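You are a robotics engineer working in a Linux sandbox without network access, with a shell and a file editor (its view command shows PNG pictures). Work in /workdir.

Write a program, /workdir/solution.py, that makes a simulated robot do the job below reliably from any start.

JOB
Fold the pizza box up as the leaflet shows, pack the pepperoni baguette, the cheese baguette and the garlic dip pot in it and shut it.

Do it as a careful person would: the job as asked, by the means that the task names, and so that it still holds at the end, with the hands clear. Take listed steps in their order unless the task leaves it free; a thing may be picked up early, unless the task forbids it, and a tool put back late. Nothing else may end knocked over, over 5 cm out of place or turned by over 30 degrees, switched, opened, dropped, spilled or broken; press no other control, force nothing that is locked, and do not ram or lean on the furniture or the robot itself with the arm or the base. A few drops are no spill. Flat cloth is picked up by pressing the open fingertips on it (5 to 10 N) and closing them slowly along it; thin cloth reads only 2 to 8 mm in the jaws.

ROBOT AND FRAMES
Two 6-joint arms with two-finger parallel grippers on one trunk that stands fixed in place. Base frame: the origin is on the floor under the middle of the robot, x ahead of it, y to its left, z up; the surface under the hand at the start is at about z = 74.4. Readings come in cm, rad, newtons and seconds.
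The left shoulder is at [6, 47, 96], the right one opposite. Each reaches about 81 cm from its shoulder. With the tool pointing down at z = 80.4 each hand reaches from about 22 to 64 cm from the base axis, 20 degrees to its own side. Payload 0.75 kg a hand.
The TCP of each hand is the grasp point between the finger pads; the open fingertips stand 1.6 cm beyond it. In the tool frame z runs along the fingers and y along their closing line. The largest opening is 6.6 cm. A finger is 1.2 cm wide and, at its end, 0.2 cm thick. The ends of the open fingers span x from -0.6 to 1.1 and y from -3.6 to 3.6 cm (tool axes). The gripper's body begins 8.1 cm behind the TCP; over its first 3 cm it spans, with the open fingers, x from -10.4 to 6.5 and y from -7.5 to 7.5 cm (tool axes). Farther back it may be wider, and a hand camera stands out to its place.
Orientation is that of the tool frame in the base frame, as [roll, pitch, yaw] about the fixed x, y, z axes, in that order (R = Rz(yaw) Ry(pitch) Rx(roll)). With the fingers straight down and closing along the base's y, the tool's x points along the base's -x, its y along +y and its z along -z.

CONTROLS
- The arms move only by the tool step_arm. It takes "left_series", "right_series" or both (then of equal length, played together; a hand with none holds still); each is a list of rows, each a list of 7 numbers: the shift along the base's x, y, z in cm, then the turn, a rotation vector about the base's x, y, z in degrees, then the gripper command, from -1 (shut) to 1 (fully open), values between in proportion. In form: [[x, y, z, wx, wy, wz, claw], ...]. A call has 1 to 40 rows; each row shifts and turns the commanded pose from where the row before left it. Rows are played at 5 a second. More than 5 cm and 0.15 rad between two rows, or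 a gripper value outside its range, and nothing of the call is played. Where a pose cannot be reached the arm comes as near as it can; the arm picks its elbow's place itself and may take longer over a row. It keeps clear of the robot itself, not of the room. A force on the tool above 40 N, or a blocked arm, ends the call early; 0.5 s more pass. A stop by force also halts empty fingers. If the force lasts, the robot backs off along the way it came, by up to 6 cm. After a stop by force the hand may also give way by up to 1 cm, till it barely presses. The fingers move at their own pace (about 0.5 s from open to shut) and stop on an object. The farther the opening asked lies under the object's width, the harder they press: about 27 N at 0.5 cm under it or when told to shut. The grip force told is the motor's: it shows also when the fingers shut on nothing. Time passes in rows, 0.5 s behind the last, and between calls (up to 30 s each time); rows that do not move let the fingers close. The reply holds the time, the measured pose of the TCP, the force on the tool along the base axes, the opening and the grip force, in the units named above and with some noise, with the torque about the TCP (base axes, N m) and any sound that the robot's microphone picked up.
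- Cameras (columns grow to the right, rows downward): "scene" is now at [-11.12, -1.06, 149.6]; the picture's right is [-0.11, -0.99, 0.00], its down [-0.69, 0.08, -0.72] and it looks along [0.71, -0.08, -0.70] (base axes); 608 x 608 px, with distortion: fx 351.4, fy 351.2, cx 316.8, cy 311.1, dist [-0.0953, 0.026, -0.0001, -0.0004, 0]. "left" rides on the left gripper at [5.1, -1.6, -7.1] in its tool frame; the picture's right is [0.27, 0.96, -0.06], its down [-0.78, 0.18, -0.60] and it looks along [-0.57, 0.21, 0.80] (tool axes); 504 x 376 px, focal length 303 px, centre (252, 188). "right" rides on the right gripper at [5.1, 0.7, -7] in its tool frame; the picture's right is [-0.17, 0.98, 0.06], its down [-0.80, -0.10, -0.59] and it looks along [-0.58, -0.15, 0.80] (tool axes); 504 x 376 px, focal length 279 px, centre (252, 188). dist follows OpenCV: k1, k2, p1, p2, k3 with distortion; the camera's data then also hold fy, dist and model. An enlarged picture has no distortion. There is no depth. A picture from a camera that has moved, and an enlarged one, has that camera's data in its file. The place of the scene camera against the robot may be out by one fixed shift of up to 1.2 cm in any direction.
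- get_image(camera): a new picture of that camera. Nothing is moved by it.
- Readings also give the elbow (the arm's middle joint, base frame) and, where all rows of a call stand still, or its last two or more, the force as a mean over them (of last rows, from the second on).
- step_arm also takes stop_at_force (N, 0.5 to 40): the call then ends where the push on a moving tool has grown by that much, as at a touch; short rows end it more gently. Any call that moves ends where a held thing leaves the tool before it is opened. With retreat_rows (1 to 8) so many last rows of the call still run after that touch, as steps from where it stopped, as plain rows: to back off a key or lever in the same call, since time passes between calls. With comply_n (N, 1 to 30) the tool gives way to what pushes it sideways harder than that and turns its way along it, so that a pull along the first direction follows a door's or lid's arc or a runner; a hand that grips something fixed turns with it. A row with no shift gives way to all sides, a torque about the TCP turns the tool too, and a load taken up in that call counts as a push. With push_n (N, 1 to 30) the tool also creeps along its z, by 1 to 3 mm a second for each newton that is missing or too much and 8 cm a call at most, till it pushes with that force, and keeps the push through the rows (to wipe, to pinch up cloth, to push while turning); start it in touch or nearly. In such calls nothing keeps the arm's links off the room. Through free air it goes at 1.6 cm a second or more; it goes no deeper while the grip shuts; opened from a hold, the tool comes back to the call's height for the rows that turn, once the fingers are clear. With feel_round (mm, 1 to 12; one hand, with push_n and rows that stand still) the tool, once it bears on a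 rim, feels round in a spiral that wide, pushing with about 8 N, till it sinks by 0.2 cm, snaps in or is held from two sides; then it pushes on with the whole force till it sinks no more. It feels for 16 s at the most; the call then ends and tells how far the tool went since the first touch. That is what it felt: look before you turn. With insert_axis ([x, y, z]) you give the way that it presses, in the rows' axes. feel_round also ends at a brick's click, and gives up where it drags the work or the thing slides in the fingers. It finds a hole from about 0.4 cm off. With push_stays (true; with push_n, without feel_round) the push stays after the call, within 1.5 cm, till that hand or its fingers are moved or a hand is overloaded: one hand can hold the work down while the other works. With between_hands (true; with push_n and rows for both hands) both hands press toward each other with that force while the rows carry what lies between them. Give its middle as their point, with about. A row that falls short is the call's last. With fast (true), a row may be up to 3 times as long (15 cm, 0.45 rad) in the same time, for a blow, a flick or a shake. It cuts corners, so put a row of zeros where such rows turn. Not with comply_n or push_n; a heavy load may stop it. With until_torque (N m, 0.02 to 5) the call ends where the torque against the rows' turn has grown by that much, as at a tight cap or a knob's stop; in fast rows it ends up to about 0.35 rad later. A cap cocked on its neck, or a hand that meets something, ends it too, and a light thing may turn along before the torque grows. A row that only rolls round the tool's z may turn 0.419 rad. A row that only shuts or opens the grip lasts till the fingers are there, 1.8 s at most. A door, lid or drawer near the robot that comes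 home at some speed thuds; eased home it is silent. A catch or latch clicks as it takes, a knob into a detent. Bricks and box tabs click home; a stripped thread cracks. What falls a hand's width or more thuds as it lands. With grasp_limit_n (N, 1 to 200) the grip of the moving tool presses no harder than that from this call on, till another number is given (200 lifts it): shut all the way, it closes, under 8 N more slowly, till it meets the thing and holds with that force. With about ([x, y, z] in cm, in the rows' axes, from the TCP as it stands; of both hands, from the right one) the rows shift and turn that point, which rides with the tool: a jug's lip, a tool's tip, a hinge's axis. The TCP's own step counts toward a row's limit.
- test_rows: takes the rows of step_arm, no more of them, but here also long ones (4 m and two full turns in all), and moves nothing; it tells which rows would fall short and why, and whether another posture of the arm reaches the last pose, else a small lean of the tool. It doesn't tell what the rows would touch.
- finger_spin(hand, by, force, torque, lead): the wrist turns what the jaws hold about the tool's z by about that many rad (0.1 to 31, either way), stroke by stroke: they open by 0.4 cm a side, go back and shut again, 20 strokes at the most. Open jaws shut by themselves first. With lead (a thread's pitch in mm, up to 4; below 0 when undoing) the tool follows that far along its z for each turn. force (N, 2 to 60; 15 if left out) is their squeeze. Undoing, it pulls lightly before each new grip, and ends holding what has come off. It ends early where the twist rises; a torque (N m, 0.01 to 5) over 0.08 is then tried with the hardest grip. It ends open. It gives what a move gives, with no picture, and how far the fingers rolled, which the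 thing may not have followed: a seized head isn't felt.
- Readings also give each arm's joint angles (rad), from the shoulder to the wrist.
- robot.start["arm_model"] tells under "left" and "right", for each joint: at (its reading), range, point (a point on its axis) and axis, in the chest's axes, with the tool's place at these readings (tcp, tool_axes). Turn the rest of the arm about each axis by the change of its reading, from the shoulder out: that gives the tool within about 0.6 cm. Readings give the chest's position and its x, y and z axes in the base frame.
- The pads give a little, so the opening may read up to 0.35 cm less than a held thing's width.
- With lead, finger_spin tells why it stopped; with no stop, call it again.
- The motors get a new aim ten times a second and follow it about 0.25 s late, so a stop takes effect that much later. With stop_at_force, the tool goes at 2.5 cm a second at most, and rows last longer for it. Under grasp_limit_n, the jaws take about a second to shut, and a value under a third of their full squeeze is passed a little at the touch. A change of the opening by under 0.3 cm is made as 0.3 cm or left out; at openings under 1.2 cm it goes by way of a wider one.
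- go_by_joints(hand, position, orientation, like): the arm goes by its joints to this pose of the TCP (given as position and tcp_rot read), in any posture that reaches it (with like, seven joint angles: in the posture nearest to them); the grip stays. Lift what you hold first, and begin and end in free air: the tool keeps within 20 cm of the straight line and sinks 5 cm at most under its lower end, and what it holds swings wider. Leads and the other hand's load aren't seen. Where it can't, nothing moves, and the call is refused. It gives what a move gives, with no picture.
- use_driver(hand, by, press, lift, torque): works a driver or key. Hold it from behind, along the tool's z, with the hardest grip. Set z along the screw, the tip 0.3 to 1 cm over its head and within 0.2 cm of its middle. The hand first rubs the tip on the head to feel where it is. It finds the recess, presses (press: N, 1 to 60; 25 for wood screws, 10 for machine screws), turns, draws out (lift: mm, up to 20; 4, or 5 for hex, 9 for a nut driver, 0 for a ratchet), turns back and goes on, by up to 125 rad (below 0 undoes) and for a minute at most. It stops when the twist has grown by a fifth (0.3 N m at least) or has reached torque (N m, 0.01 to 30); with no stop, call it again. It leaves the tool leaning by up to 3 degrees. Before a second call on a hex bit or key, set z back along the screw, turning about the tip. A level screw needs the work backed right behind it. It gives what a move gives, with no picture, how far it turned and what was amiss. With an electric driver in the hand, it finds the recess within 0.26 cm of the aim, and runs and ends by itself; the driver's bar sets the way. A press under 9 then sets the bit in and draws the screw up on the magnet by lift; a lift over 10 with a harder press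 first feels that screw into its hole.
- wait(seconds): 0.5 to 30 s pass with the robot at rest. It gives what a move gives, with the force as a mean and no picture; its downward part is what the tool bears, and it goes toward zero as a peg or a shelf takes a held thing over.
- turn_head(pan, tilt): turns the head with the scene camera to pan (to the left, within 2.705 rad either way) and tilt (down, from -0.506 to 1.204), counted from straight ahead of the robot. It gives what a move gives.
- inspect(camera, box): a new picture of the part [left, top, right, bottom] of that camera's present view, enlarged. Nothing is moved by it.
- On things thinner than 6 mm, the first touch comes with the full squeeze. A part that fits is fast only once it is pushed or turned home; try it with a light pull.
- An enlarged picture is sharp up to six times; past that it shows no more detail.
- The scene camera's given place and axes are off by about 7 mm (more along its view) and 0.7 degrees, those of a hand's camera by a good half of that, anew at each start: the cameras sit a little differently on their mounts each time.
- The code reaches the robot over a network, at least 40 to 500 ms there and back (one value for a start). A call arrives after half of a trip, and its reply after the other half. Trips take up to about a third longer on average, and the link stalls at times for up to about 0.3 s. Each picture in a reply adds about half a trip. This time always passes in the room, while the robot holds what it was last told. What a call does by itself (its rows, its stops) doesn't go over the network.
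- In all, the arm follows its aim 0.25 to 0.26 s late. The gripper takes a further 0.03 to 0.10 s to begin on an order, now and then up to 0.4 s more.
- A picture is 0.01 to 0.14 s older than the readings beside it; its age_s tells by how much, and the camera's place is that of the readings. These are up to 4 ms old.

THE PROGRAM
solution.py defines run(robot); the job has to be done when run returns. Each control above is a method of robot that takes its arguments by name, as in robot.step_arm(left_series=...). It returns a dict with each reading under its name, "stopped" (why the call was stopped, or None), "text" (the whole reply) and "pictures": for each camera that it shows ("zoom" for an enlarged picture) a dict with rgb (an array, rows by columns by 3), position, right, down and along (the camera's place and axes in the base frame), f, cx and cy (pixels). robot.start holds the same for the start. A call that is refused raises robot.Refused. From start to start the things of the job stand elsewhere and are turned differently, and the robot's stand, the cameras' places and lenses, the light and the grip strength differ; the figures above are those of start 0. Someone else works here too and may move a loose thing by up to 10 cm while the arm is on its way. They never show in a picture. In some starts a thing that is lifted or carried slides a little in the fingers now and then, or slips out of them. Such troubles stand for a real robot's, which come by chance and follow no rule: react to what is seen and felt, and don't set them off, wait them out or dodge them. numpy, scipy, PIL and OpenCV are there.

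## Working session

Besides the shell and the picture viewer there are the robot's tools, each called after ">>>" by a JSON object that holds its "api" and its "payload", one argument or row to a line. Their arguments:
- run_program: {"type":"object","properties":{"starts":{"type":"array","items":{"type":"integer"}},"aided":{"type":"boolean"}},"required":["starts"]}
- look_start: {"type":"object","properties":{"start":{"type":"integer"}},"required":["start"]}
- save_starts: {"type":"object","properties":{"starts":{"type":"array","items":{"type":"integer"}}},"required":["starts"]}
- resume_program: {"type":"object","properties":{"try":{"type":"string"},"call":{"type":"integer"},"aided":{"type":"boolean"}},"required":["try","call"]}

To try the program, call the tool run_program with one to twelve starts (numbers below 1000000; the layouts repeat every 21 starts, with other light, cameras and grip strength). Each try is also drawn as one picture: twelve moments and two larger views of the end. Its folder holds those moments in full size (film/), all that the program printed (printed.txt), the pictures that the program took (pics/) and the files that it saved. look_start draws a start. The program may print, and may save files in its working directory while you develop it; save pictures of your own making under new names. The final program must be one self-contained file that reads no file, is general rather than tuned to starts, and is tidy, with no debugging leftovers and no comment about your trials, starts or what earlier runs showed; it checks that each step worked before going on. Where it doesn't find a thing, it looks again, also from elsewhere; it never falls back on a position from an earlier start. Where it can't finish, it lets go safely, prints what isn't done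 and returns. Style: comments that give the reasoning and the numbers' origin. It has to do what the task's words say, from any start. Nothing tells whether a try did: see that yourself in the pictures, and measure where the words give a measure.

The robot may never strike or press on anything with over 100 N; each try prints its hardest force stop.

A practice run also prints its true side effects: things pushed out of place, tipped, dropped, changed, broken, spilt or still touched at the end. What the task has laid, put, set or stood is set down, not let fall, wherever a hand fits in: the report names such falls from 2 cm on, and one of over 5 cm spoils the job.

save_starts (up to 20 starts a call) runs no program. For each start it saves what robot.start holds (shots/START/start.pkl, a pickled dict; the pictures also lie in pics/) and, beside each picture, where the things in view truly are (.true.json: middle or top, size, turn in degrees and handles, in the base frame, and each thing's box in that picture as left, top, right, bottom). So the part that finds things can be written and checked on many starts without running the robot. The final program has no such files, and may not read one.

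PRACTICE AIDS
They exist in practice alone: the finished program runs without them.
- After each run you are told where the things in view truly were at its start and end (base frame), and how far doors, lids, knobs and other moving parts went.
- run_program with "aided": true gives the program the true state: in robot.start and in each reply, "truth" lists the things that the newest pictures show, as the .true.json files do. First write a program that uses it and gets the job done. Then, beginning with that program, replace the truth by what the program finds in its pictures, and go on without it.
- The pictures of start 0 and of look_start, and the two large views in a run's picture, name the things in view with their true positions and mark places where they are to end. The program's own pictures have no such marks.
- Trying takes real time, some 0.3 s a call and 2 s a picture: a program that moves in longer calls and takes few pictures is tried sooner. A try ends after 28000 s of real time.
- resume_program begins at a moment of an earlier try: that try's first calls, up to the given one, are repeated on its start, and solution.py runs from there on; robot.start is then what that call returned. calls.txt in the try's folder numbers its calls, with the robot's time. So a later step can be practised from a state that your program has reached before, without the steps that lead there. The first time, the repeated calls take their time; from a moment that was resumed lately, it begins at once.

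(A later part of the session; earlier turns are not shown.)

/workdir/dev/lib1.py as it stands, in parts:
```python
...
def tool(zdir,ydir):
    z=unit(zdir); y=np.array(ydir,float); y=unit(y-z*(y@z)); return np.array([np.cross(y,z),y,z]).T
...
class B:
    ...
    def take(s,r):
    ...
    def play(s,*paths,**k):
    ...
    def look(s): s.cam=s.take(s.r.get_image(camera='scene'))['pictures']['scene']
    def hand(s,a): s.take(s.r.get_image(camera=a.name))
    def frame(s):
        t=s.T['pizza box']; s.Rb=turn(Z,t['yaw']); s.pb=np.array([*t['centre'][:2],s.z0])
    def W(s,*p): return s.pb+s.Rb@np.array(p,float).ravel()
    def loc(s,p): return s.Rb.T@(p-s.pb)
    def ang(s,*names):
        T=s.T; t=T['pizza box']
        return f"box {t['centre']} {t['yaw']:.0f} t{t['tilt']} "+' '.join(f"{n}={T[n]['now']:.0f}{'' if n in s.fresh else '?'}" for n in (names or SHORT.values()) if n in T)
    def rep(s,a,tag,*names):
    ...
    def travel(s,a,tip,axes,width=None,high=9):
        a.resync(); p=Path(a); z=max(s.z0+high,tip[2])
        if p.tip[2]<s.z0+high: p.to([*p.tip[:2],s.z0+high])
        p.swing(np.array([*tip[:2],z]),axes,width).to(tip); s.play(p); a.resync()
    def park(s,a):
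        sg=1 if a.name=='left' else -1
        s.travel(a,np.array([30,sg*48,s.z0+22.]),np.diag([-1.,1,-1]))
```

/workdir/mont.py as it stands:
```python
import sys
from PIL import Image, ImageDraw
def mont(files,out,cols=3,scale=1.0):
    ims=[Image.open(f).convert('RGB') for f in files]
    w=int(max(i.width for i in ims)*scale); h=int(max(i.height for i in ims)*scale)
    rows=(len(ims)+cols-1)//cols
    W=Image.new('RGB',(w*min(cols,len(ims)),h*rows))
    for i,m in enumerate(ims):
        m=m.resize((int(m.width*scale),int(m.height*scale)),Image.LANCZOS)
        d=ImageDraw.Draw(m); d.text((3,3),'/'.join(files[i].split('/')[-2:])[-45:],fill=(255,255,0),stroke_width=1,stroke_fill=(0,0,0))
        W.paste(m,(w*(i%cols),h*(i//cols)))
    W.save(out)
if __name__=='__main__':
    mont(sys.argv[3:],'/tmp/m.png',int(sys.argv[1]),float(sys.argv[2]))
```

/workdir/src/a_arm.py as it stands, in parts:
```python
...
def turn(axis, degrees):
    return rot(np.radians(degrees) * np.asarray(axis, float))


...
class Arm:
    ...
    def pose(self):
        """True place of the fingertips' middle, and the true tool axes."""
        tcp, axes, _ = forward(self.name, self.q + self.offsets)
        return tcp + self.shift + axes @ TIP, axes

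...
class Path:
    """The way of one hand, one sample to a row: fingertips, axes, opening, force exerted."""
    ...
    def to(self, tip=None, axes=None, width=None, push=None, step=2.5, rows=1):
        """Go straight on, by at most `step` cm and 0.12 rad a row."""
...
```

>>> {"api": "run_program", "payload": {
  "starts": [0],
  "aided": true
}}

```text
start 0: the program ran to its end; ended at 115 s after 49 calls; force stops 0; side effects: pizza box is still touched; picture: runs/009_start0/film.png
truly, at the start (base frame, cm): pizza box middle [41.9, -10.1, 74.5], turned -8.0 degrees; pepperoni baguette middle [44.8, -55.5, 75.6], turned -104.0 degrees; pizza box inside top [41.9, -10.0, 74.7], turned -8.0 degrees; cheese baguette middle [33.3, -50.2, 75.6], turned -112.0 degrees; garlic dip pot middle [41.2, 39.2, 75.5], turned -126.0 degrees; pizza box left back ear middle [31.2, 4.5, 74.5], turned to 0.0 degrees (shut 90.0, open 0.0); pizza box left side middle [29.4, -8.4, 74.5], turned to 0.0 degrees (shut 90.0, open 0.0); pizza box back wall middle [43.6, 2.8, 74.5], turned to -0.0 degrees (shut 90.0, open 0.0); pizza box left lid wing middle [33.9, 17.1, 74.5], turned to 0.0 degrees (shut 90.0, open 0.0); pizza box inner wall middle [39.3, -28.5, 74.5], turned to 0.0 degrees (shut 90.0, open 0.0); pizza box wall top middle [39.7, -25.8, 74.5], turned to 0.0 degrees (shut 90.0, open 0.0); baking tray middle [40.0, -52.2, 74.9], turned 73.0 degrees; pizza box front wall middle [40.1, -23.1, 74.5], turned to -0.0 degrees (shut 90.0, open 0.0); pizza box lid middle [45.3, 15.2, 74.5], turned to 0.0 degrees (shut 90.0, open 0.0); pizza box left front ear middle [27.6, -21.6, 74.5], turned to -0.0 degrees (shut 90.0, open 0.0); pizza box right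 back ear middle [56.0, 1.1, 74.5], turned to 0.0 degrees (shut 90.0, open 0.0)
truly, at the end (base frame, cm): pizza box middle [42.3, -10.2, 74.5], turned -7.0 degrees; pepperoni baguette middle [44.8, -55.5, 75.6], turned -104.0 degrees; pizza box inside top [42.3, -10.0, 74.7], turned -7.0 degrees; cheese baguette middle [33.3, -50.2, 75.6], turned -112.0 degrees; garlic dip pot middle [41.2, 39.2, 75.5], turned -126.0 degrees; pizza box back wall middle [43.8, 2.8, 74.5], turned to 0.0 degrees (shut 90.0, open 0.0); pizza box left side middle [29.8, -8.7, 74.5], turned to 0.1 degrees (shut 90.0, open 0.0); pizza box left back ear middle [31.3, 4.2, 74.5], turned to 0.1 degrees (shut 90.0, open 0.0); pizza box left front ear middle [28.3, -21.9, 74.5], turned to 0.0 degrees (shut 90.0, open 0.0); pizza box lid middle [45.2, 15.3, 74.5], turned to -0.0 degrees (shut 90.0, open 0.0); pizza box right back ear middle [56.2, 1.3, 74.5], turned to 0.0 degrees (shut 90.0, open 0.0); pizza box front wall middle [40.8, -23.2, 74.5], turned to 0.0 degrees (shut 90.0, open 0.0); pizza box left lid wing middle [33.7, 16.9, 74.5], turned to 0.0 degrees (shut 90.0, open 0.0); pizza box right side middle [54.7, -11.6, 74.5], turned to 0.0 degrees (shut 90.0, open 0.0); pizza box wall top middle [40.4, -25.9, 74.5], turned to 0.0 degrees (shut 90.0, open 0.0); pizza box inner wall middle [40.1, -28.5, 74.5], turned to 0.0 degrees (shut 90.0, open 0.0)
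truly, parts that move: pizza box left back ear turns from 90 (shut) to 0 (open) degrees: 0 at the start, 0 to 0.1 on the way, 0.1 at the end; pizza box left side turns from 90 (shut) to 0 (open) degrees: 0 at the start, 0 to 1.3 on the way, 0.1 at the end; pizza box back wall turns from 90 (shut) to 0 (open) degrees: -0 at the start, -0 to -0 on the way, 0 at the end; pizza box left lid wing turns from 90 (shut) to 0 (open) degrees: 0 at the start, 0 to 0 on the way, 0 at the end; pizza box inner wall turns from 90 (shut) to 0 (open) degrees: 0 at the start, 0 to 0 on the way, 0 at the end; pizza box wall top turns from 90 (shut) to 0 (open) degrees: 0 at the start, 0 to 0 on the way, 0 at the end; pizza box front wall turns from 90 (shut) to 0 (open) degrees: -0 at the start, -0 to -0 on the way, 0 at the end; pizza box lid turns from 90 (shut) to 0 (open) degrees: 0 at the start, 0 to 0 on the way, -0 at the end
[41.9, -10.2, 74.5] -8 t0 sL=1.2
    free box [41.9, -10.2, 74.5] -8 t0 sL=1.2
    flat box [41.9, -10.2, 74.5] -8 t0 sL=0.0
(10, 20, 12) edge [-12.3   -2.52   0.69] e [-0.52  0.1  -0.02] F [-10. -13.  13.] w 6.59 box [41.9, -10.2, 74.5] -8 t0 sL=0.0
    up [-10.63  -2.51   2.84] e [0.67 0.12 0.1 ] F [-1. -1. -9.] w 6.59 box [42.0, -10.2, 74.5] -7 t0 sL=1.3
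    free box [42.0, -10.2, 74.5] -7 t0 sL=1.3
    flat box [42.0, -10.2, 74.5] -7 t0 sL=0.0
(5, 0, 5) edge [-12.41  -2.95   0.2 ] e [-0.7   0.11 -0.09] F [-8. -9.  9.] w 6.59 box [42.0, -10.2, 74.5] -7 t0 sL=0.0
    up [-10.93  -2.89   2.48] e [0.3  0.17 0.16] F [-0.  1. -9.] w 6.59 box [42.0, -10.2, 74.5] -7 t0 sL=0.0
    free box [42.0, -10.2, 74.5] -7 t0 sL=0.0
(5, 0, 8) edge [-12.38  -2.85   0.21] e [-0.67  0.15 -0.07] F [-9. -8. 13.] w 6.59 box [42.0, -10.2, 74.5] -7 t0 sL=0.0
    up [-10.58  -3.07   2.33] e [ 0.65 -0.07  0.01] F [ 1.  0. -9.] w 6.59 box [42.1, -10.2, 74.5] -7 t0 sL=0.3
    free box [42.1, -10.2, 74.5] -7 t0 sL=0.3
(5, 0, 12) edge [-11.93  -2.83   0.25] e [-0.21  0.17 -0.04] F [-6. -6.  3.] w 6.59 box [42.1, -10.2, 74.5] -7 t0 sL=0.3
    up [-10.08  -3.22   2.22] e [ 1.15 -0.22 -0.1 ] F [ 0.  0. -9.] w 6.59 box [42.1, -10.2, 74.5] -7 t0 sL=0.4
    free box [42.1, -10.2, 74.5] -7 t0 sL=0.4
(25, 0, 5) edge [-12.75  -2.83   1.38] e [-0.74  0.17 -0.01] F [ -7. -10.  15.] w 6.59 box [42.1, -10.2, 74.5] -7 t0 sL=0.4
    up [-11.34  -2.86   3.64] e [0.19 0.14 0.21] F [ 0.  3. -8.] w 6.59 box [42.1, -10.2, 74.5] -7 t0 sL=0.4
    free box [42.1, -10.2, 74.5] -7 t0 sL=0.4
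(25, 0, 8) edge [-12.6   -2.85   1.4 ] e [-0.59  0.15  0.01] F [-10. -13.  16.] w 6.59 box [42.1, -10.2, 74.5] -7 t0 sL=0.4
    up [-11.01  -3.12   3.5 ] e [ 0.52 -0.12  0.08] F [ 1.  1. -9.] w 6.59 box [42.2, -10.2, 74.5] -7 t0 sL=0.5
    free box [42.2, -10.2, 74.5] -7 t0 sL=0.5
    flat box [42.2, -10.2, 74.5] -7 t0 sL=0.0
(25, 0, 12) edge [-12.38  -2.67   1.45] e [-0.37  0.33  0.05] F [-9. -8.  9.] w 6.59 box [42.2, -10.2, 74.5] -7 t0 sL=0.0
    up [-10.8   -3.08   3.47] e [ 0.72 -0.08  0.05] F [ 0.  2. -8.] w 6.59 box [42.2, -10.2, 74.5] -7 t0 sL=1.3
    free box [42.2, -10.2, 74.5] -7 t0 sL=1.3
    flat box [42.2, -10.2, 74.5] -7 t0 sL=0.0
(25, 20, 8) edge [-12.52  -2.57   1.64] e [-0.45  0.05  0.12] F [-11. -17.  19.] w 6.59 box [42.2, -10.2, 74.5] -7 t0 sL=0.0
    up [-11.11  -2.81   3.65] e [ 0.48 -0.18  0.1 ] F [ 1.  1. -8.] w 6.59 box [42.3, -10.2, 74.5] -7 t0 sL=0.1
    free box [42.3, -10.2, 74.5] -7 t0 sL=0.1
```

```bash
cd /workdir
sed -i "s/\['now'\]:.0f/['now']:.1f/" dev/lib1.py
cat > dev/e6.py <<'E'
def run(robot):
    b=B(robot,9,74.23); b.frame(); L,R=b.L,b.R
    b.park(L); b.park(R); b.look()
    b.travel(L,b.W(-2,8,2),b.Rb@turn(X,-35)@tool(-Z,X),width=5)
    b.play(Path(L).to(b.W(-2,8,0.5),step=.5).to(push=-14*Z,rows=3))
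    A=b.Rb@turn(Y,-33)@turn(X,10)@tool(-Z,-X); off=A[:,1]*3.3
    def at(x,z): return b.W(x,-7,z)-off
    def rep(t): print(t,b.loc(R.pose()[0]+off),(b.Rb.T@(R.pose()[0]-R.aim[0])),R.torque,b.ang('sL','feL'))
    b.travel(R,at(-18,2),A); b.play(Path(R).to(at(-17.5,-1),step=.5)); rep('down');  b.play(Path(R).to(at(-16,-.5),step=.5).to(rows=4)); rep('free');b.hand(R)
    for x,z in ((-15,-.4),(-14.5,-.3),(-14,-.1),(-13.8,.5),(-13.6,1.2),(-13.2,2),(-12.5,2.8),(-11.5,3.4),(-10.3,3.7),(-12,3.7),(-9.3,3.6),(-12,3.7),(-8.3,3.3),(-12,3.7)):
        b.play(Path(R).to(at(x,z),step=.4).to(rows=5)); rep((x,z))
    b.take(robot.wait(seconds=20)); rep('wait')
E
cat src/a_arm.py dev/lib1.py dev/e6.py > solution.py
```

```text
(no output)
```

>>> {"api": "run_program", "payload": {
  "starts": [9],
  "aided": true
}}

```text
start 9: the program ran to its end; ended at 79 s after 24 calls; force stops 0; side effects: pizza box is still touched; picture: runs/010_start9/film.png
truly, at the start (base frame, cm): pizza box middle [42.9, -2.8, 74.4], turned 1.0 degrees; pepperoni baguette middle [55.3, -37.5, 75.6], turned 64.0 degrees; pizza box inside top [42.9, -2.6, 74.5], turned 1.0 degrees; cheese baguette middle [58.1, -49.3, 75.6], turned -127.0 degrees; garlic dip pot middle [58.8, 42.0, 75.4], turned 92.0 degrees; pizza box left back ear middle [30.1, 10.0, 74.4], turned to 0.0 degrees (shut 90.0, open 0.0); pizza box back wall middle [42.7, 10.3, 74.4], turned to -0.0 degrees (shut 90.0, open 0.0); pizza box left side middle [30.4, -3.0, 74.4], turned to 0.0 degrees (shut 90.0, open 0.0); pizza box wall top middle [43.3, -18.6, 74.4], turned to 0.0 degrees (shut 90.0, open 0.0); pizza box left lid wing middle [30.8, 22.9, 74.4], turned to 0.0 degrees (shut 90.0, open 0.0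); pizza box inner wall middle [43.3, -21.3, 74.4], turned to 0.0 degrees (shut 90.0, open 0.0); pizza box front wall middle [43.2, -15.8, 74.4], turned to -0.0 degrees (shut 90.0, open 0.0); pizza box left front ear middle [30.7, -16.3, 74.4], turned to -0.0 degrees (shut 90.0, open 0.0); pizza box lid middle [42.4, 22.9, 74.4], turned to 0.0 degrees (shut 90.0, open 0.0); pizza box right back ear middle [55.2, 10.5, 74.4], turned to 0.0 degrees (shut 90.0, open 0.0); pizza box right side middle [55.5, -2.5, 74.4], turned to 0.0 degrees (shut 90.0, open 0.0)
truly, at the end (base frame, cm): pizza box middle [43.0, -2.9, 74.4], turned 1.0 degrees; pepperoni baguette middle [55.3, -37.5, 75.6], turned 64.0 degrees; pizza box inside top [43.0, -2.7, 74.5], turned 1.0 degrees; cheese baguette middle [58.1, -49.3, 75.6], turned -127.0 degrees; garlic dip pot middle [58.8, 42.0, 75.4], turned 92.0 degrees; pizza box back wall middle [42.8, 10.2, 74.4], turned to 0.0 degrees (shut 90.0, open 0.0); pizza box left back ear middle [30.2, 9.9, 74.4], turned to 0.0 degrees (shut 90.0, open 0.0); pizza box left front ear middle [30.8, -16.4, 74.4], turned to -0.0 degrees (shut 90.0, open 0.0); pizza box left side middle [30.5, -3.1, 74.4], turned to 0.0 degrees (shut 90.0, open 0.0); pizza box right back ear middle [55.3, 10.4, 74.4], turned to 0.0 degrees (shut 90.0, open 0.0); pizza box lid middle [42.5, 22.7, 74.4], turned to -0.0 degrees (shut 90.0, open 0.0); pizza box front wall middle [43.3, -16.0, 74.4], turned to -0.0 degrees (shut 90.0, open 0.0); pizza box right side middle [55.6, -2.6, 74.4], turned to 0.0 degrees (shut 90.0, open 0.0); pizza box inner wall middle [43.4, -21.4, 74.4], turned to 0.0 degrees (shut 90.0, open 0.0); pizza box left lid wing middle [30.9, 22.8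, 74.4], turned to 0.0 degrees (shut 90.0, open 0.0); pizza box right lid wing middle [54.1, 23.3, 74.4], turned to -0.0 degrees (shut 90.0, open 0.0)
truly, parts that move: pizza box left back ear turns from 90 (shut) to 0 (open) degrees: 0 at the start, 0 to 0 on the way, 0 at the end; pizza box back wall turns from 90 (shut) to 0 (open) degrees: -0 at the start, -0 to -0 on the way, 0 at the end; pizza box left side turns from 90 (shut) to 0 (open) degrees: 0 at the start, 0 to 0 on the way, 0 at the end; pizza box wall top turns from 90 (shut) to 0 (open) degrees: 0 at the start, 0 to 0 on the way, -0 at the end; pizza box left lid wing turns from 90 (shut) to 0 (open) degrees: 0 at the start, 0 to 0 on the way, 0 at the end; pizza box inner wall turns from 90 (shut) to 0 (open) degrees: 0 at the start, 0 to 0 on the way, 0 at the end; pizza box front wall turns from 90 (shut) to 0 (open) degrees: -0 at the start, -0 to -0 on the way, -0 at the end; pizza box left front ear turns from 90 (shut) to 0 (open) degrees: -0 at the start, -0 to -0 on the way, -0 at the end
et the robot's body; short by 0.8 cm and 0.0 rad)
  ! right hand out of reach, approached as far as the arm can row 1 (row 1: the arm would meet the robot's body; short by 0.5 cm and 0.0 rad)
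down [-17.92  -7.06   4.17] [-0.42 -0.06  5.17] [ 0.07  2.    0.89 -0.08 -0.35 -0.06] box [43.0, -2.8, 74.4] 1 t0 sL=0.0 feL=-0.0
free [-16.77  -7.33   4.39] [-0.77 -0.33  4.89] [-0.36 -2.85 -1.4   0.07 -0.36  0.04] box [43.0, -2.8, 74.4] 1 t0 sL=0.0 feL=-0.0
(-15, -0.4) [-15.75  -7.46   4.57] [-0.75 -0.46  4.97] [-0.11  1.77 -1.45  0.06 -0.35  0.05] box [43.0, -2.8, 74.4] 1 t0 sL=0.0 feL=-0.0
(-14.5, -0.3) [-15.2   -7.44   4.66] [-0.7  -0.44  4.96] [-0.27  1.33 -0.76 -0.01 -0.35 -0.  ] box [43.0, -2.8, 74.4] 1 t0 sL=0.0 feL=-0.0
(-14, -0.1) [-14.65  -6.99   5.11] [-0.65  0.01  5.21] [-0.11 -2.09 -1.99  0.09  0.37  0.06] box [43.0, -2.8, 74.4] 1 t0 sL=0.0 feL=-0.0
(-13.8, 0.5) [-14.3   -7.29   5.53] [-0.5  -0.29  5.03] [ 0.27 -2.54 -1.28 -0.09  0.35 -0.06] box [43.0, -2.8, 74.4] 1 t0 sL=0.0 feL=-0.0
(-13.6, 1.2) [-14.31  -7.26   6.14] [-0.71 -0.26  4.94] [-0.08 -3.17 -1.79  0.06  0.38  0.03] box [43.0, -2.8, 74.4] 1 t0 sL=0.0 feL=-0.0
(-13.2, 2) [-13.88  -7.27   6.94] [-0.68 -0.27  4.94] [ 0.03 -2.86 -1.83  0.05  0.4   0.04] box [43.0, -2.8, 74.4] 1 t0 sL=0.0 feL=-0.0
(-12.5, 2.8) [-13.18  -7.38   7.7 ] [-0.68 -0.38  4.9 ] [ 0.15 -3.22 -1.83  0.08  0.36  0.07] box [43.0, -2.8, 74.4] 1 t0 sL=0.0 feL=-0.0
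(-11.5, 3.4) [-12.24  -7.35   8.31] [-0.74 -0.35  4.91] [-0.19 -2.61 -1.3   0.11 -0.3   0.1 ] box [43.0, -2.8, 74.4] 1 t0 sL=0.0 feL=-0.0
(-10.3, 3.7) [-11.13  -7.26   8.69] [-0.83 -0.26  4.99] [-0.38  1.45 -1.6   0.08  0.03  0.05] box [43.0, -2.8, 74.4] 1 t0 sL=0.0 feL=-0.0
(-12, 3.7) [-12.45  -7.15   8.73] [-0.45 -0.15  5.03] [ 0.57 -3.25  1.11 -0.06  0.39 -0.03] box [43.0, -2.8, 74.4] 1 t0 sL=0.0 feL=-0.0
(-9.3, 3.6) [-10.11  -7.26   8.56] [-0.81 -0.26  4.96] [-0.13  1.39 -1.46  0.07 -0.19  0.07] box [43.0, -2.9, 74.4] 1 t0 sL=0.0 feL=-0.0
(-12, 3.7) [-12.43  -7.29   8.7 ] [-0.43 -0.29  5.  ] [ 0.42 -3.18  1.31 -0.11  0.38 -0.08] box [43.0, -2.9, 74.4] 1 t0 sL=0.0 feL=-0.0
(-8.3, 3.3) [-9.02 -7.4   8.14] [-0.72 -0.4   4.84] [ 0.09  1.46 -1.72  0.11 -0.32  0.08] box [43.0, -2.9, 74.4] 1 t0 sL=0.0 feL=-0.0
(-12, 3.7) [-12.46  -7.24   8.69] [-0.46 -0.24  4.99] [ 0.36 -3.06  0.94 -0.07  0.39 -0.04] box [43.0, -2.9, 74.4] 1 t0 sL=0.0 feL=-0.0
wait [-12.46  -7.24   8.69] [-0.46 -0.24  4.99] [ 0.24 -3.17  1.27 -0.06  0.35 -0.05] box [43.0, -2.9, 74.4] 1 t0 sL=0.0 feL=-0.0
```

```bash
cd /workdir; cat > dev/e7.py <<'E'
def run(robot):
    b=B(robot,0,74.38); b.frame(); L,R=b.L,b.R
    b.park(L); b.park(R); b.look()
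    b.travel(L,b.W(-5,8,2),b.Rb@turn(X,-35)@tool(-Z,X),width=5)
    b.play(Path(L).to(b.W(-5,8,0.5),step=.5).to(push=-14*Z,rows=3))
    A=b.Rb@turn(Y,-15)@turn(X,20)@tool(-Z,-X); off=A[:,1]*3.3+A[:,0]*0.4*np.sign(-A[2,0])
    def at(x,z): return b.W(x,0,z)-off
    def rep(t): print(t,b.loc(R.pose()[0]+off),(b.Rb.T@(R.pose()[0]-R.aim[0])),R.torque,R.opening,b.ang('sL'))
    def pic(): b.take(robot.inspect(camera='right',box=[300,90,420,180])); b.look()
    b.travel(R,at(-16,2),A,high=4)
    b.play(Path(R).to(at(-16,0.5),step=.5).to(rows=4)); rep('above')
    for z in (.2,0,-.2): b.play(Path(R).to(at(-16,z),step=.5).to(rows=4)); rep(z)
    pic()
    for x in (-15.5,-15,-14.5,-14,-13.5,-13,-12.5):
        b.play(Path(R).to(at(x,-.2),step=.5).to(rows=4)); rep(x)
        if x in (-14.5,-12.5): pic()
    for z in (0,.2,.4,.6,.8,1,1.2,1.5):
        b.play(Path(R).to(at(x,z),step=.5).to(rows=4)); rep(z)
        if z in (.2,.4,.8): pic()
E
cat src/a_arm.py dev/lib1.py dev/e7.py > solution.py
```

```text
(no output)
```

>>> {"api": "run_program", "payload": {
  "starts": [0],
  "aided": true
}}

```text
start 0: the program ran to its end; ended at 67 s after 37 calls; force stops 0; side effects: pizza box is still touched; picture: runs/011_start0/film.png
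truly, at the start (base frame, cm): pizza box middle [41.9, -10.1, 74.5], turned -8.0 degrees; pepperoni baguette middle [44.8, -55.5, 75.6], turned -104.0 degrees; pizza box inside top [41.9, -10.0, 74.7], turned -8.0 degrees; cheese baguette middle [33.3, -50.2, 75.6], turned -112.0 degrees; garlic dip pot middle [41.2, 39.2, 75.5], turned -126.0 degrees; pizza box left back ear middle [31.2, 4.5, 74.5], turned to 0.0 degrees (shut 90.0, open 0.0); pizza box left side middle [29.4, -8.4, 74.5], turned to 0.0 degrees (shut 90.0, open 0.0); pizza box back wall middle [43.6, 2.8, 74.5], turned to -0.0 degrees (shut 90.0, open 0.0); pizza box left lid wing middle [33.9, 17.1, 74.5], turned to 0.0 degrees (shut 90.0, open 0.0); pizza box inner wall middle [39.3, -28.5, 74.5], turned to 0.0 degrees (shut 90.0, open 0.0); pizza box wall top middle [39.7, -25.8, 74.5], turned to 0.0 degrees (shut 90.0, open 0.0); baking tray middle [40.0, -52.2, 74.9], turned 73.0 degrees; pizza box front wall middle [40.1, -23.1, 74.5], turned to -0.0 degrees (shut 90.0, open 0.0); pizza box lid middle [45.3, 15.2, 74.5], turned to 0.0 degrees (shut 90.0, open 0.0); pizza box left front ear middle [27.6, -21.6, 74.5], turned to -0.0 degrees (shut 90.0, open 0.0); pizza box right back ear middle [56.0, 1.1, 74.5], turned to 0.0 degrees (shut 90.0, open 0.0)
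truly, at the end (base frame, cm): pizza box middle [42.5, -10.0, 74.5], turned -6.0 degrees; pepperoni baguette middle [44.8, -55.5, 75.6], turned -104.0 degrees; pizza box inside top [42.5, -9.9, 74.7], turned -6.0 degrees; cheese baguette middle [33.3, -50.2, 75.6], turned -112.0 degrees; garlic dip pot middle [41.2, 39.2, 75.5], turned -126.0 degrees; pizza box left side middle [30.0, -8.7, 74.6], turned to 0.8 degrees (shut 90.0, open 0.0); pizza box back wall middle [43.9, 3.0, 74.5], turned to 0.0 degrees (shut 90.0, open 0.0); pizza box left back ear middle [31.4, 4.3, 74.6], turned to 0.0 degrees (shut 90.0, open 0.0); pizza box left front ear middle [28.6, -21.8, 74.6], turned to -0.0 degrees (shut 90.0, open 0.0); pizza box front wall middle [41.1, -23.0, 74.5], turned to 0.0 degrees (shut 90.0, open 0.0); pizza box lid middle [45.2, 15.4, 74.5], turned to -0.0 degrees (shut 90.0, open 0.0); pizza box right back ear middle [56.4, 1.6, 74.5], turned to 0.0 degrees (shut 90.0, open 0.0); pizza box left lid wing middle [33.8, 17.0, 74.5], turned to 0.0 degrees (shut 90.0, open 0.0); pizza box wall top middle [40.8, -25.8, 74.5], turned to 0.0 degrees (shut 90.0, open 0.0); pizza box right side middle [55.0, -11.4, 74.5], turned to 0.0 degrees (shut 90.0, open 0.0); pizza box inner wall middle [40.5, -28.4, 74.5], turned to 0.0 degrees (shut 90.0, open 0.0)
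truly, parts that move: pizza box left back ear turns from 90 (shut) to 0 (open) degrees: 0 at the start, 0 to 0 on the way, 0 at the end; pizza box left side turns from 90 (shut) to 0 (open) degrees: 0 at the start, 0 to 4.6 on the way, 0.8 at the end; pizza box back wall turns from 90 (shut) to 0 (open) degrees: -0 at the start, -0 to -0 on the way, 0 at the end; pizza box left lid wing turns from 90 (shut) to 0 (open) degrees: 0 at the start, 0 to 0 on the way, 0 at the end; pizza box inner wall turns from 90 (shut) to 0 (open) degrees: 0 at the start, 0 to 0 on the way, 0 at the end; pizza box wall top turns from 90 (shut) to 0 (open) degrees: 0 at the start, 0 to 0 on the way, 0 at the end; pizza box front wall turns from 90 (shut) to 0 (open) degrees: -0 at the start, -0 to -0 on the way, 0 at the end; pizza box lid turns from 90 (shut) to 0 (open) degrees: 0 at the start, 0 to 0 on the way, -0 at the end
above [-15.91   0.01   0.52] [0.09 0.01 0.02] [ 0.22  2.23 -0.82 -0.08 -0.28 -0.07] 6.59 box [41.9, -10.2, 74.5] -8 t0 sL=0.0
0.2 [-15.9    0.07   0.25] [0.1  0.07 0.05] [-0.19  1.99 -0.4  -0.12 -0.28 -0.12] 6.59 box [41.9, -10.2, 74.5] -8 t0 sL=0.0
0 [-15.92   0.03  -0.  ] [ 0.08  0.03 -0.  ] [-0.05  2.01 -0.68 -0.07 -0.29 -0.06] 6.59 box [41.9, -10.2, 74.5] -8 t0 sL=0.0
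-0.2 [-15.89   0.07  -0.02] [0.11 0.07 0.18] [-0.24  3.86 -0.39 -0.07 -0.3   0.  ] 6.59 box [41.9, -10.2, 74.5] -8 t0 sL=0.0
-15.5 [-15.87   0.18  -0.01] [-0.37  0.18  0.19] [-0.4   3.84 -1.17  0.04 -0.25  0.14] 6.59 box [41.9, -10.2, 74.5] -8 t0 sL=0.0
-15 [-15.69   0.35  -0.03] [-0.69  0.35  0.17] [-1.21  3.94 -0.88 -0.   -0.35  0.07] 6.59 box [41.9, -10.2, 74.5] -8 t0 sL=0.0
-14.5 [-15.46   0.46  -0.04] [-0.96  0.46  0.16] [-1.5   3.21 -0.87 -0.03 -0.29  0.02] 6.59 box [41.9, -10.2, 74.5] -8 t0 sL=0.0
-14 [-14.9    0.59  -0.04] [-0.9   0.59  0.16] [-1.35  2.82 -0.88 -0.03  0.06  0.03] 6.59 box [41.9, -10.2, 74.5] -8 t0 sL=0.0
-13.5 [-14.72   0.61  -0.04] [-1.22  0.61  0.16] [-1.59  3.48 -1.57 -0.03  0.18  0.07] 6.59 box [41.9, -10.2, 74.5] -8 t0 sL=0.0
-13 [-14.72   0.67  -0.05] [-1.72  0.67  0.15] [-2.3   4.36 -1.61 -0.05  0.06  0.09] 6.59 box [41.9, -10.2, 74.5] -8 t0 sL=0.0
-12.5 [-14.72   0.78  -0.04] [-2.22  0.78  0.16] [-2.68  5.24 -2.11 -0.01  0.01  0.17] 6.59 box [42.0, -10.2, 74.5] -8 t0 sL=0.0
0 [-14.42   0.68   0.  ] [-1.92  0.68  0.  ] [-2.17 -1.92 -2.29  0.03  0.15  0.06] 6.59 box [42.3, -10.1, 74.5] -7 t0 sL=0.6
0.2 [-14.37   0.66   0.01] [-1.87  0.66 -0.19] [-2.35 -3.63 -2.04  0.03  0.12  0.05] 6.59 box [42.3, -10.1, 74.5] -7 t0 sL=0.6
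0.4 [-14.32   0.65   0.  ] [-1.82  0.65 -0.4 ] [-2.56 -4.15 -1.52 -0.02  0.28 -0.01] 6.59 box [42.4, -10.1, 74.5] -7 t0 sL=1.2
0.6 [-14.3    0.61   0.18] [-1.8   0.61 -0.42] [-2.37 -4.22 -1.26 -0.01  0.3   0.01] 6.59 box [42.4, -10.1, 74.5] -6 t0 sL=3.0
0.8 [-14.27   0.58   0.31] [-1.77  0.58 -0.49] [-2.43 -4.46 -1.46  0.02  0.28  0.03] 6.59 box [42.4, -10.0, 74.5] -6 t0 sL=4.6
1 [-12.42  -0.21   0.79] [ 0.08 -0.21 -0.21] [ 0.24 -3.19 -1.35 -0.1   0.27 -0.09] 6.59 box [42.5, -10.0, 74.5] -6 t0 sL=0.8
1.2 [-12.39  -0.17   1.04] [ 0.11 -0.17 -0.16] [ 0.15 -3.43 -1.43  0.12  0.28  0.11] 6.59 box [42.5, -10.0, 74.5] -6 t0 sL=0.8
1.5 [-12.38  -0.18   1.3 ] [ 0.12 -0.18 -0.2 ] [ 0.11 -3.78 -1.72  0.08  0.29  0.07] 6.59 box [42.5, -10.0, 74.5] -6 t0 sL=0.8
```

```bash
cd /workdir; python3 mont.py 3 0.8 runs/011_start0/pics/*zoom.png
```

```text
(no output)
```

View /tmp/m.png

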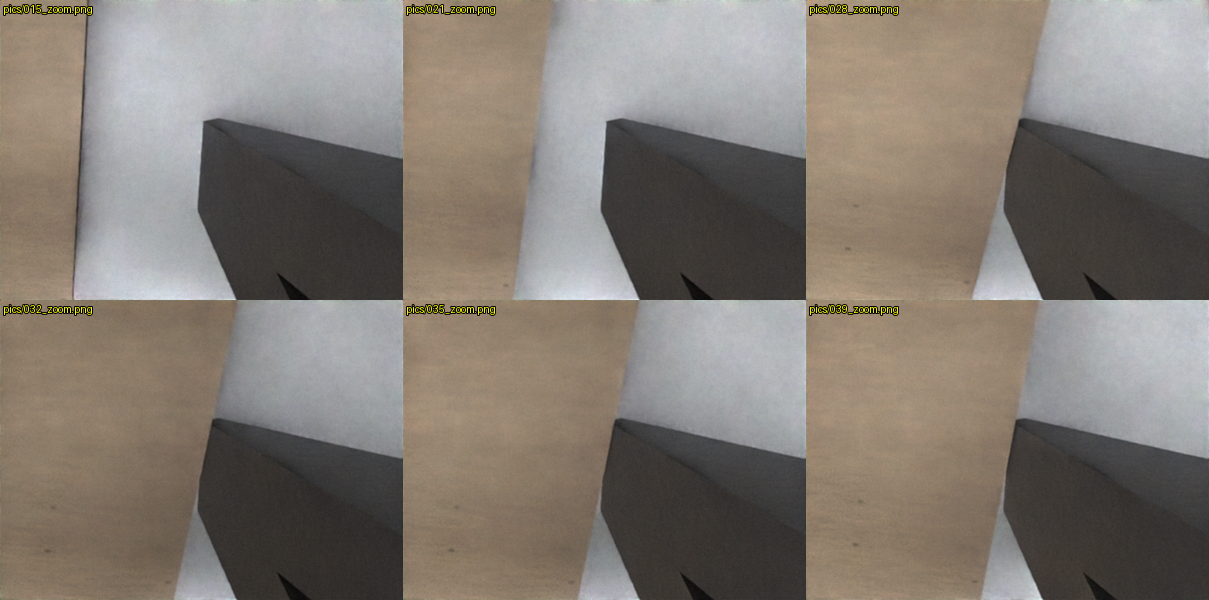

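```bash
cd /workdir && ls -la . dev src runs | head -100
```

```text
.:
total 56
drwxr-xr-x  8 agent agent  4096 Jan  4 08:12 .
drwxr-xr-x 22 root  root   4096 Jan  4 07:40 ..
drwxr-xr-x  2 agent agent  4096 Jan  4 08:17 dev
-rw-r--r--  1 agent agent   705 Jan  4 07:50 mont.py
drwxr-xr-x  2 agent agent  4096 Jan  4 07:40 pics
drwxr-xr-x 14 agent agent  4096 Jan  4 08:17 runs
drwxr-xr-x 22 agent agent  4096 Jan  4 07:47 shots
-rw-r--r--  1 agent agent 12478 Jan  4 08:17 solution.py
drwxr-xr-x  2 agent agent  4096 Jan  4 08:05 src
drwxr-xr-x  3 agent agent  4096 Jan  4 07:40 start0

dev:
total 68
drwxr-xr-x 2 agent agent 4096 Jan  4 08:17 .
drwxr-xr-x 8 agent agent 4096 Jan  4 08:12 ..
-rw-r--r-- 1 agent agent 1357 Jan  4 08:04 cal.pkl
-rw-r--r-- 1 agent agent 1775 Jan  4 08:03 cal0.py
-rw-r--r-- 1 agent agent 2747 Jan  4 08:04 cal3.py
-rw-r--r-- 1 agent agent 1263 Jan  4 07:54 e1.py
-rw-r--r-- 1 agent agent  966 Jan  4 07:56 e2.py
-rw-r--r-- 1 agent agent 1477 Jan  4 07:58 e3.py
-rw-r--r-- 1 agent agent  897 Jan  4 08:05 e4.py
-rw-r--r-- 1 agent agent 1221 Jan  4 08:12 e5.py
-rw-r--r-- 1 agent agent  884 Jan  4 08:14 e6.py
-rw-r--r-- 1 agent agent 1041 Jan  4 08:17 e7.py
-rw-r--r-- 1 agent agent 1196 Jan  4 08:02 kin.py
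-rw-r--r-- 1 agent agent 3134 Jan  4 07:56 lib0.py
-rw-r--r-- 1 agent agent 3257 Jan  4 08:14 lib1.py
-rw-r--r-- 1 agent agent 4667 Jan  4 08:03 vis0.py

runs:
total 56
drwxr-xr-x 14 agent agent 4096 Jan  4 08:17 .
drwxr-xr-x  8 agent agent 4096 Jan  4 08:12 ..
drwxr-xr-x  4 agent agent 4096 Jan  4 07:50 002_start0
drwxr-xr-x  4 agent agent 4096 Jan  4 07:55 003_start0
drwxr-xr-x  4 agent agent 4096 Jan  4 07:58 004_start0
drwxr-xr-x  4 agent agent 4096 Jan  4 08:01 005_start0
drwxr-xr-x  4 agent agent 4096 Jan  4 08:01 005_start2
drwxr-xr-x  4 agent agent 4096 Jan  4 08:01 005_start9
drwxr-xr-x  4 agent agent 4096 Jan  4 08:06 006_start0
drwxr-xr-x  4 agent agent 4096 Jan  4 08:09 007_start0
drwxr-xr-x  4 agent agent 4096 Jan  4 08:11 008_start0
drwxr-xr-x  4 agent agent 4096 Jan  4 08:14 009_start0
drwxr-xr-x  4 agent agent 4096 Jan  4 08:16 010_start9
drwxr-xr-x  4 agent agent 4096 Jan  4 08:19 011_start0

src:
total 16
drwxr-xr-x 2 agent agent 4096 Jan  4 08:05 .
drwxr-xr-x 8 agent agent 4096 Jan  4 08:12 ..
-rw-r--r-- 1 agent agent 8180 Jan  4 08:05 a_arm.py
```

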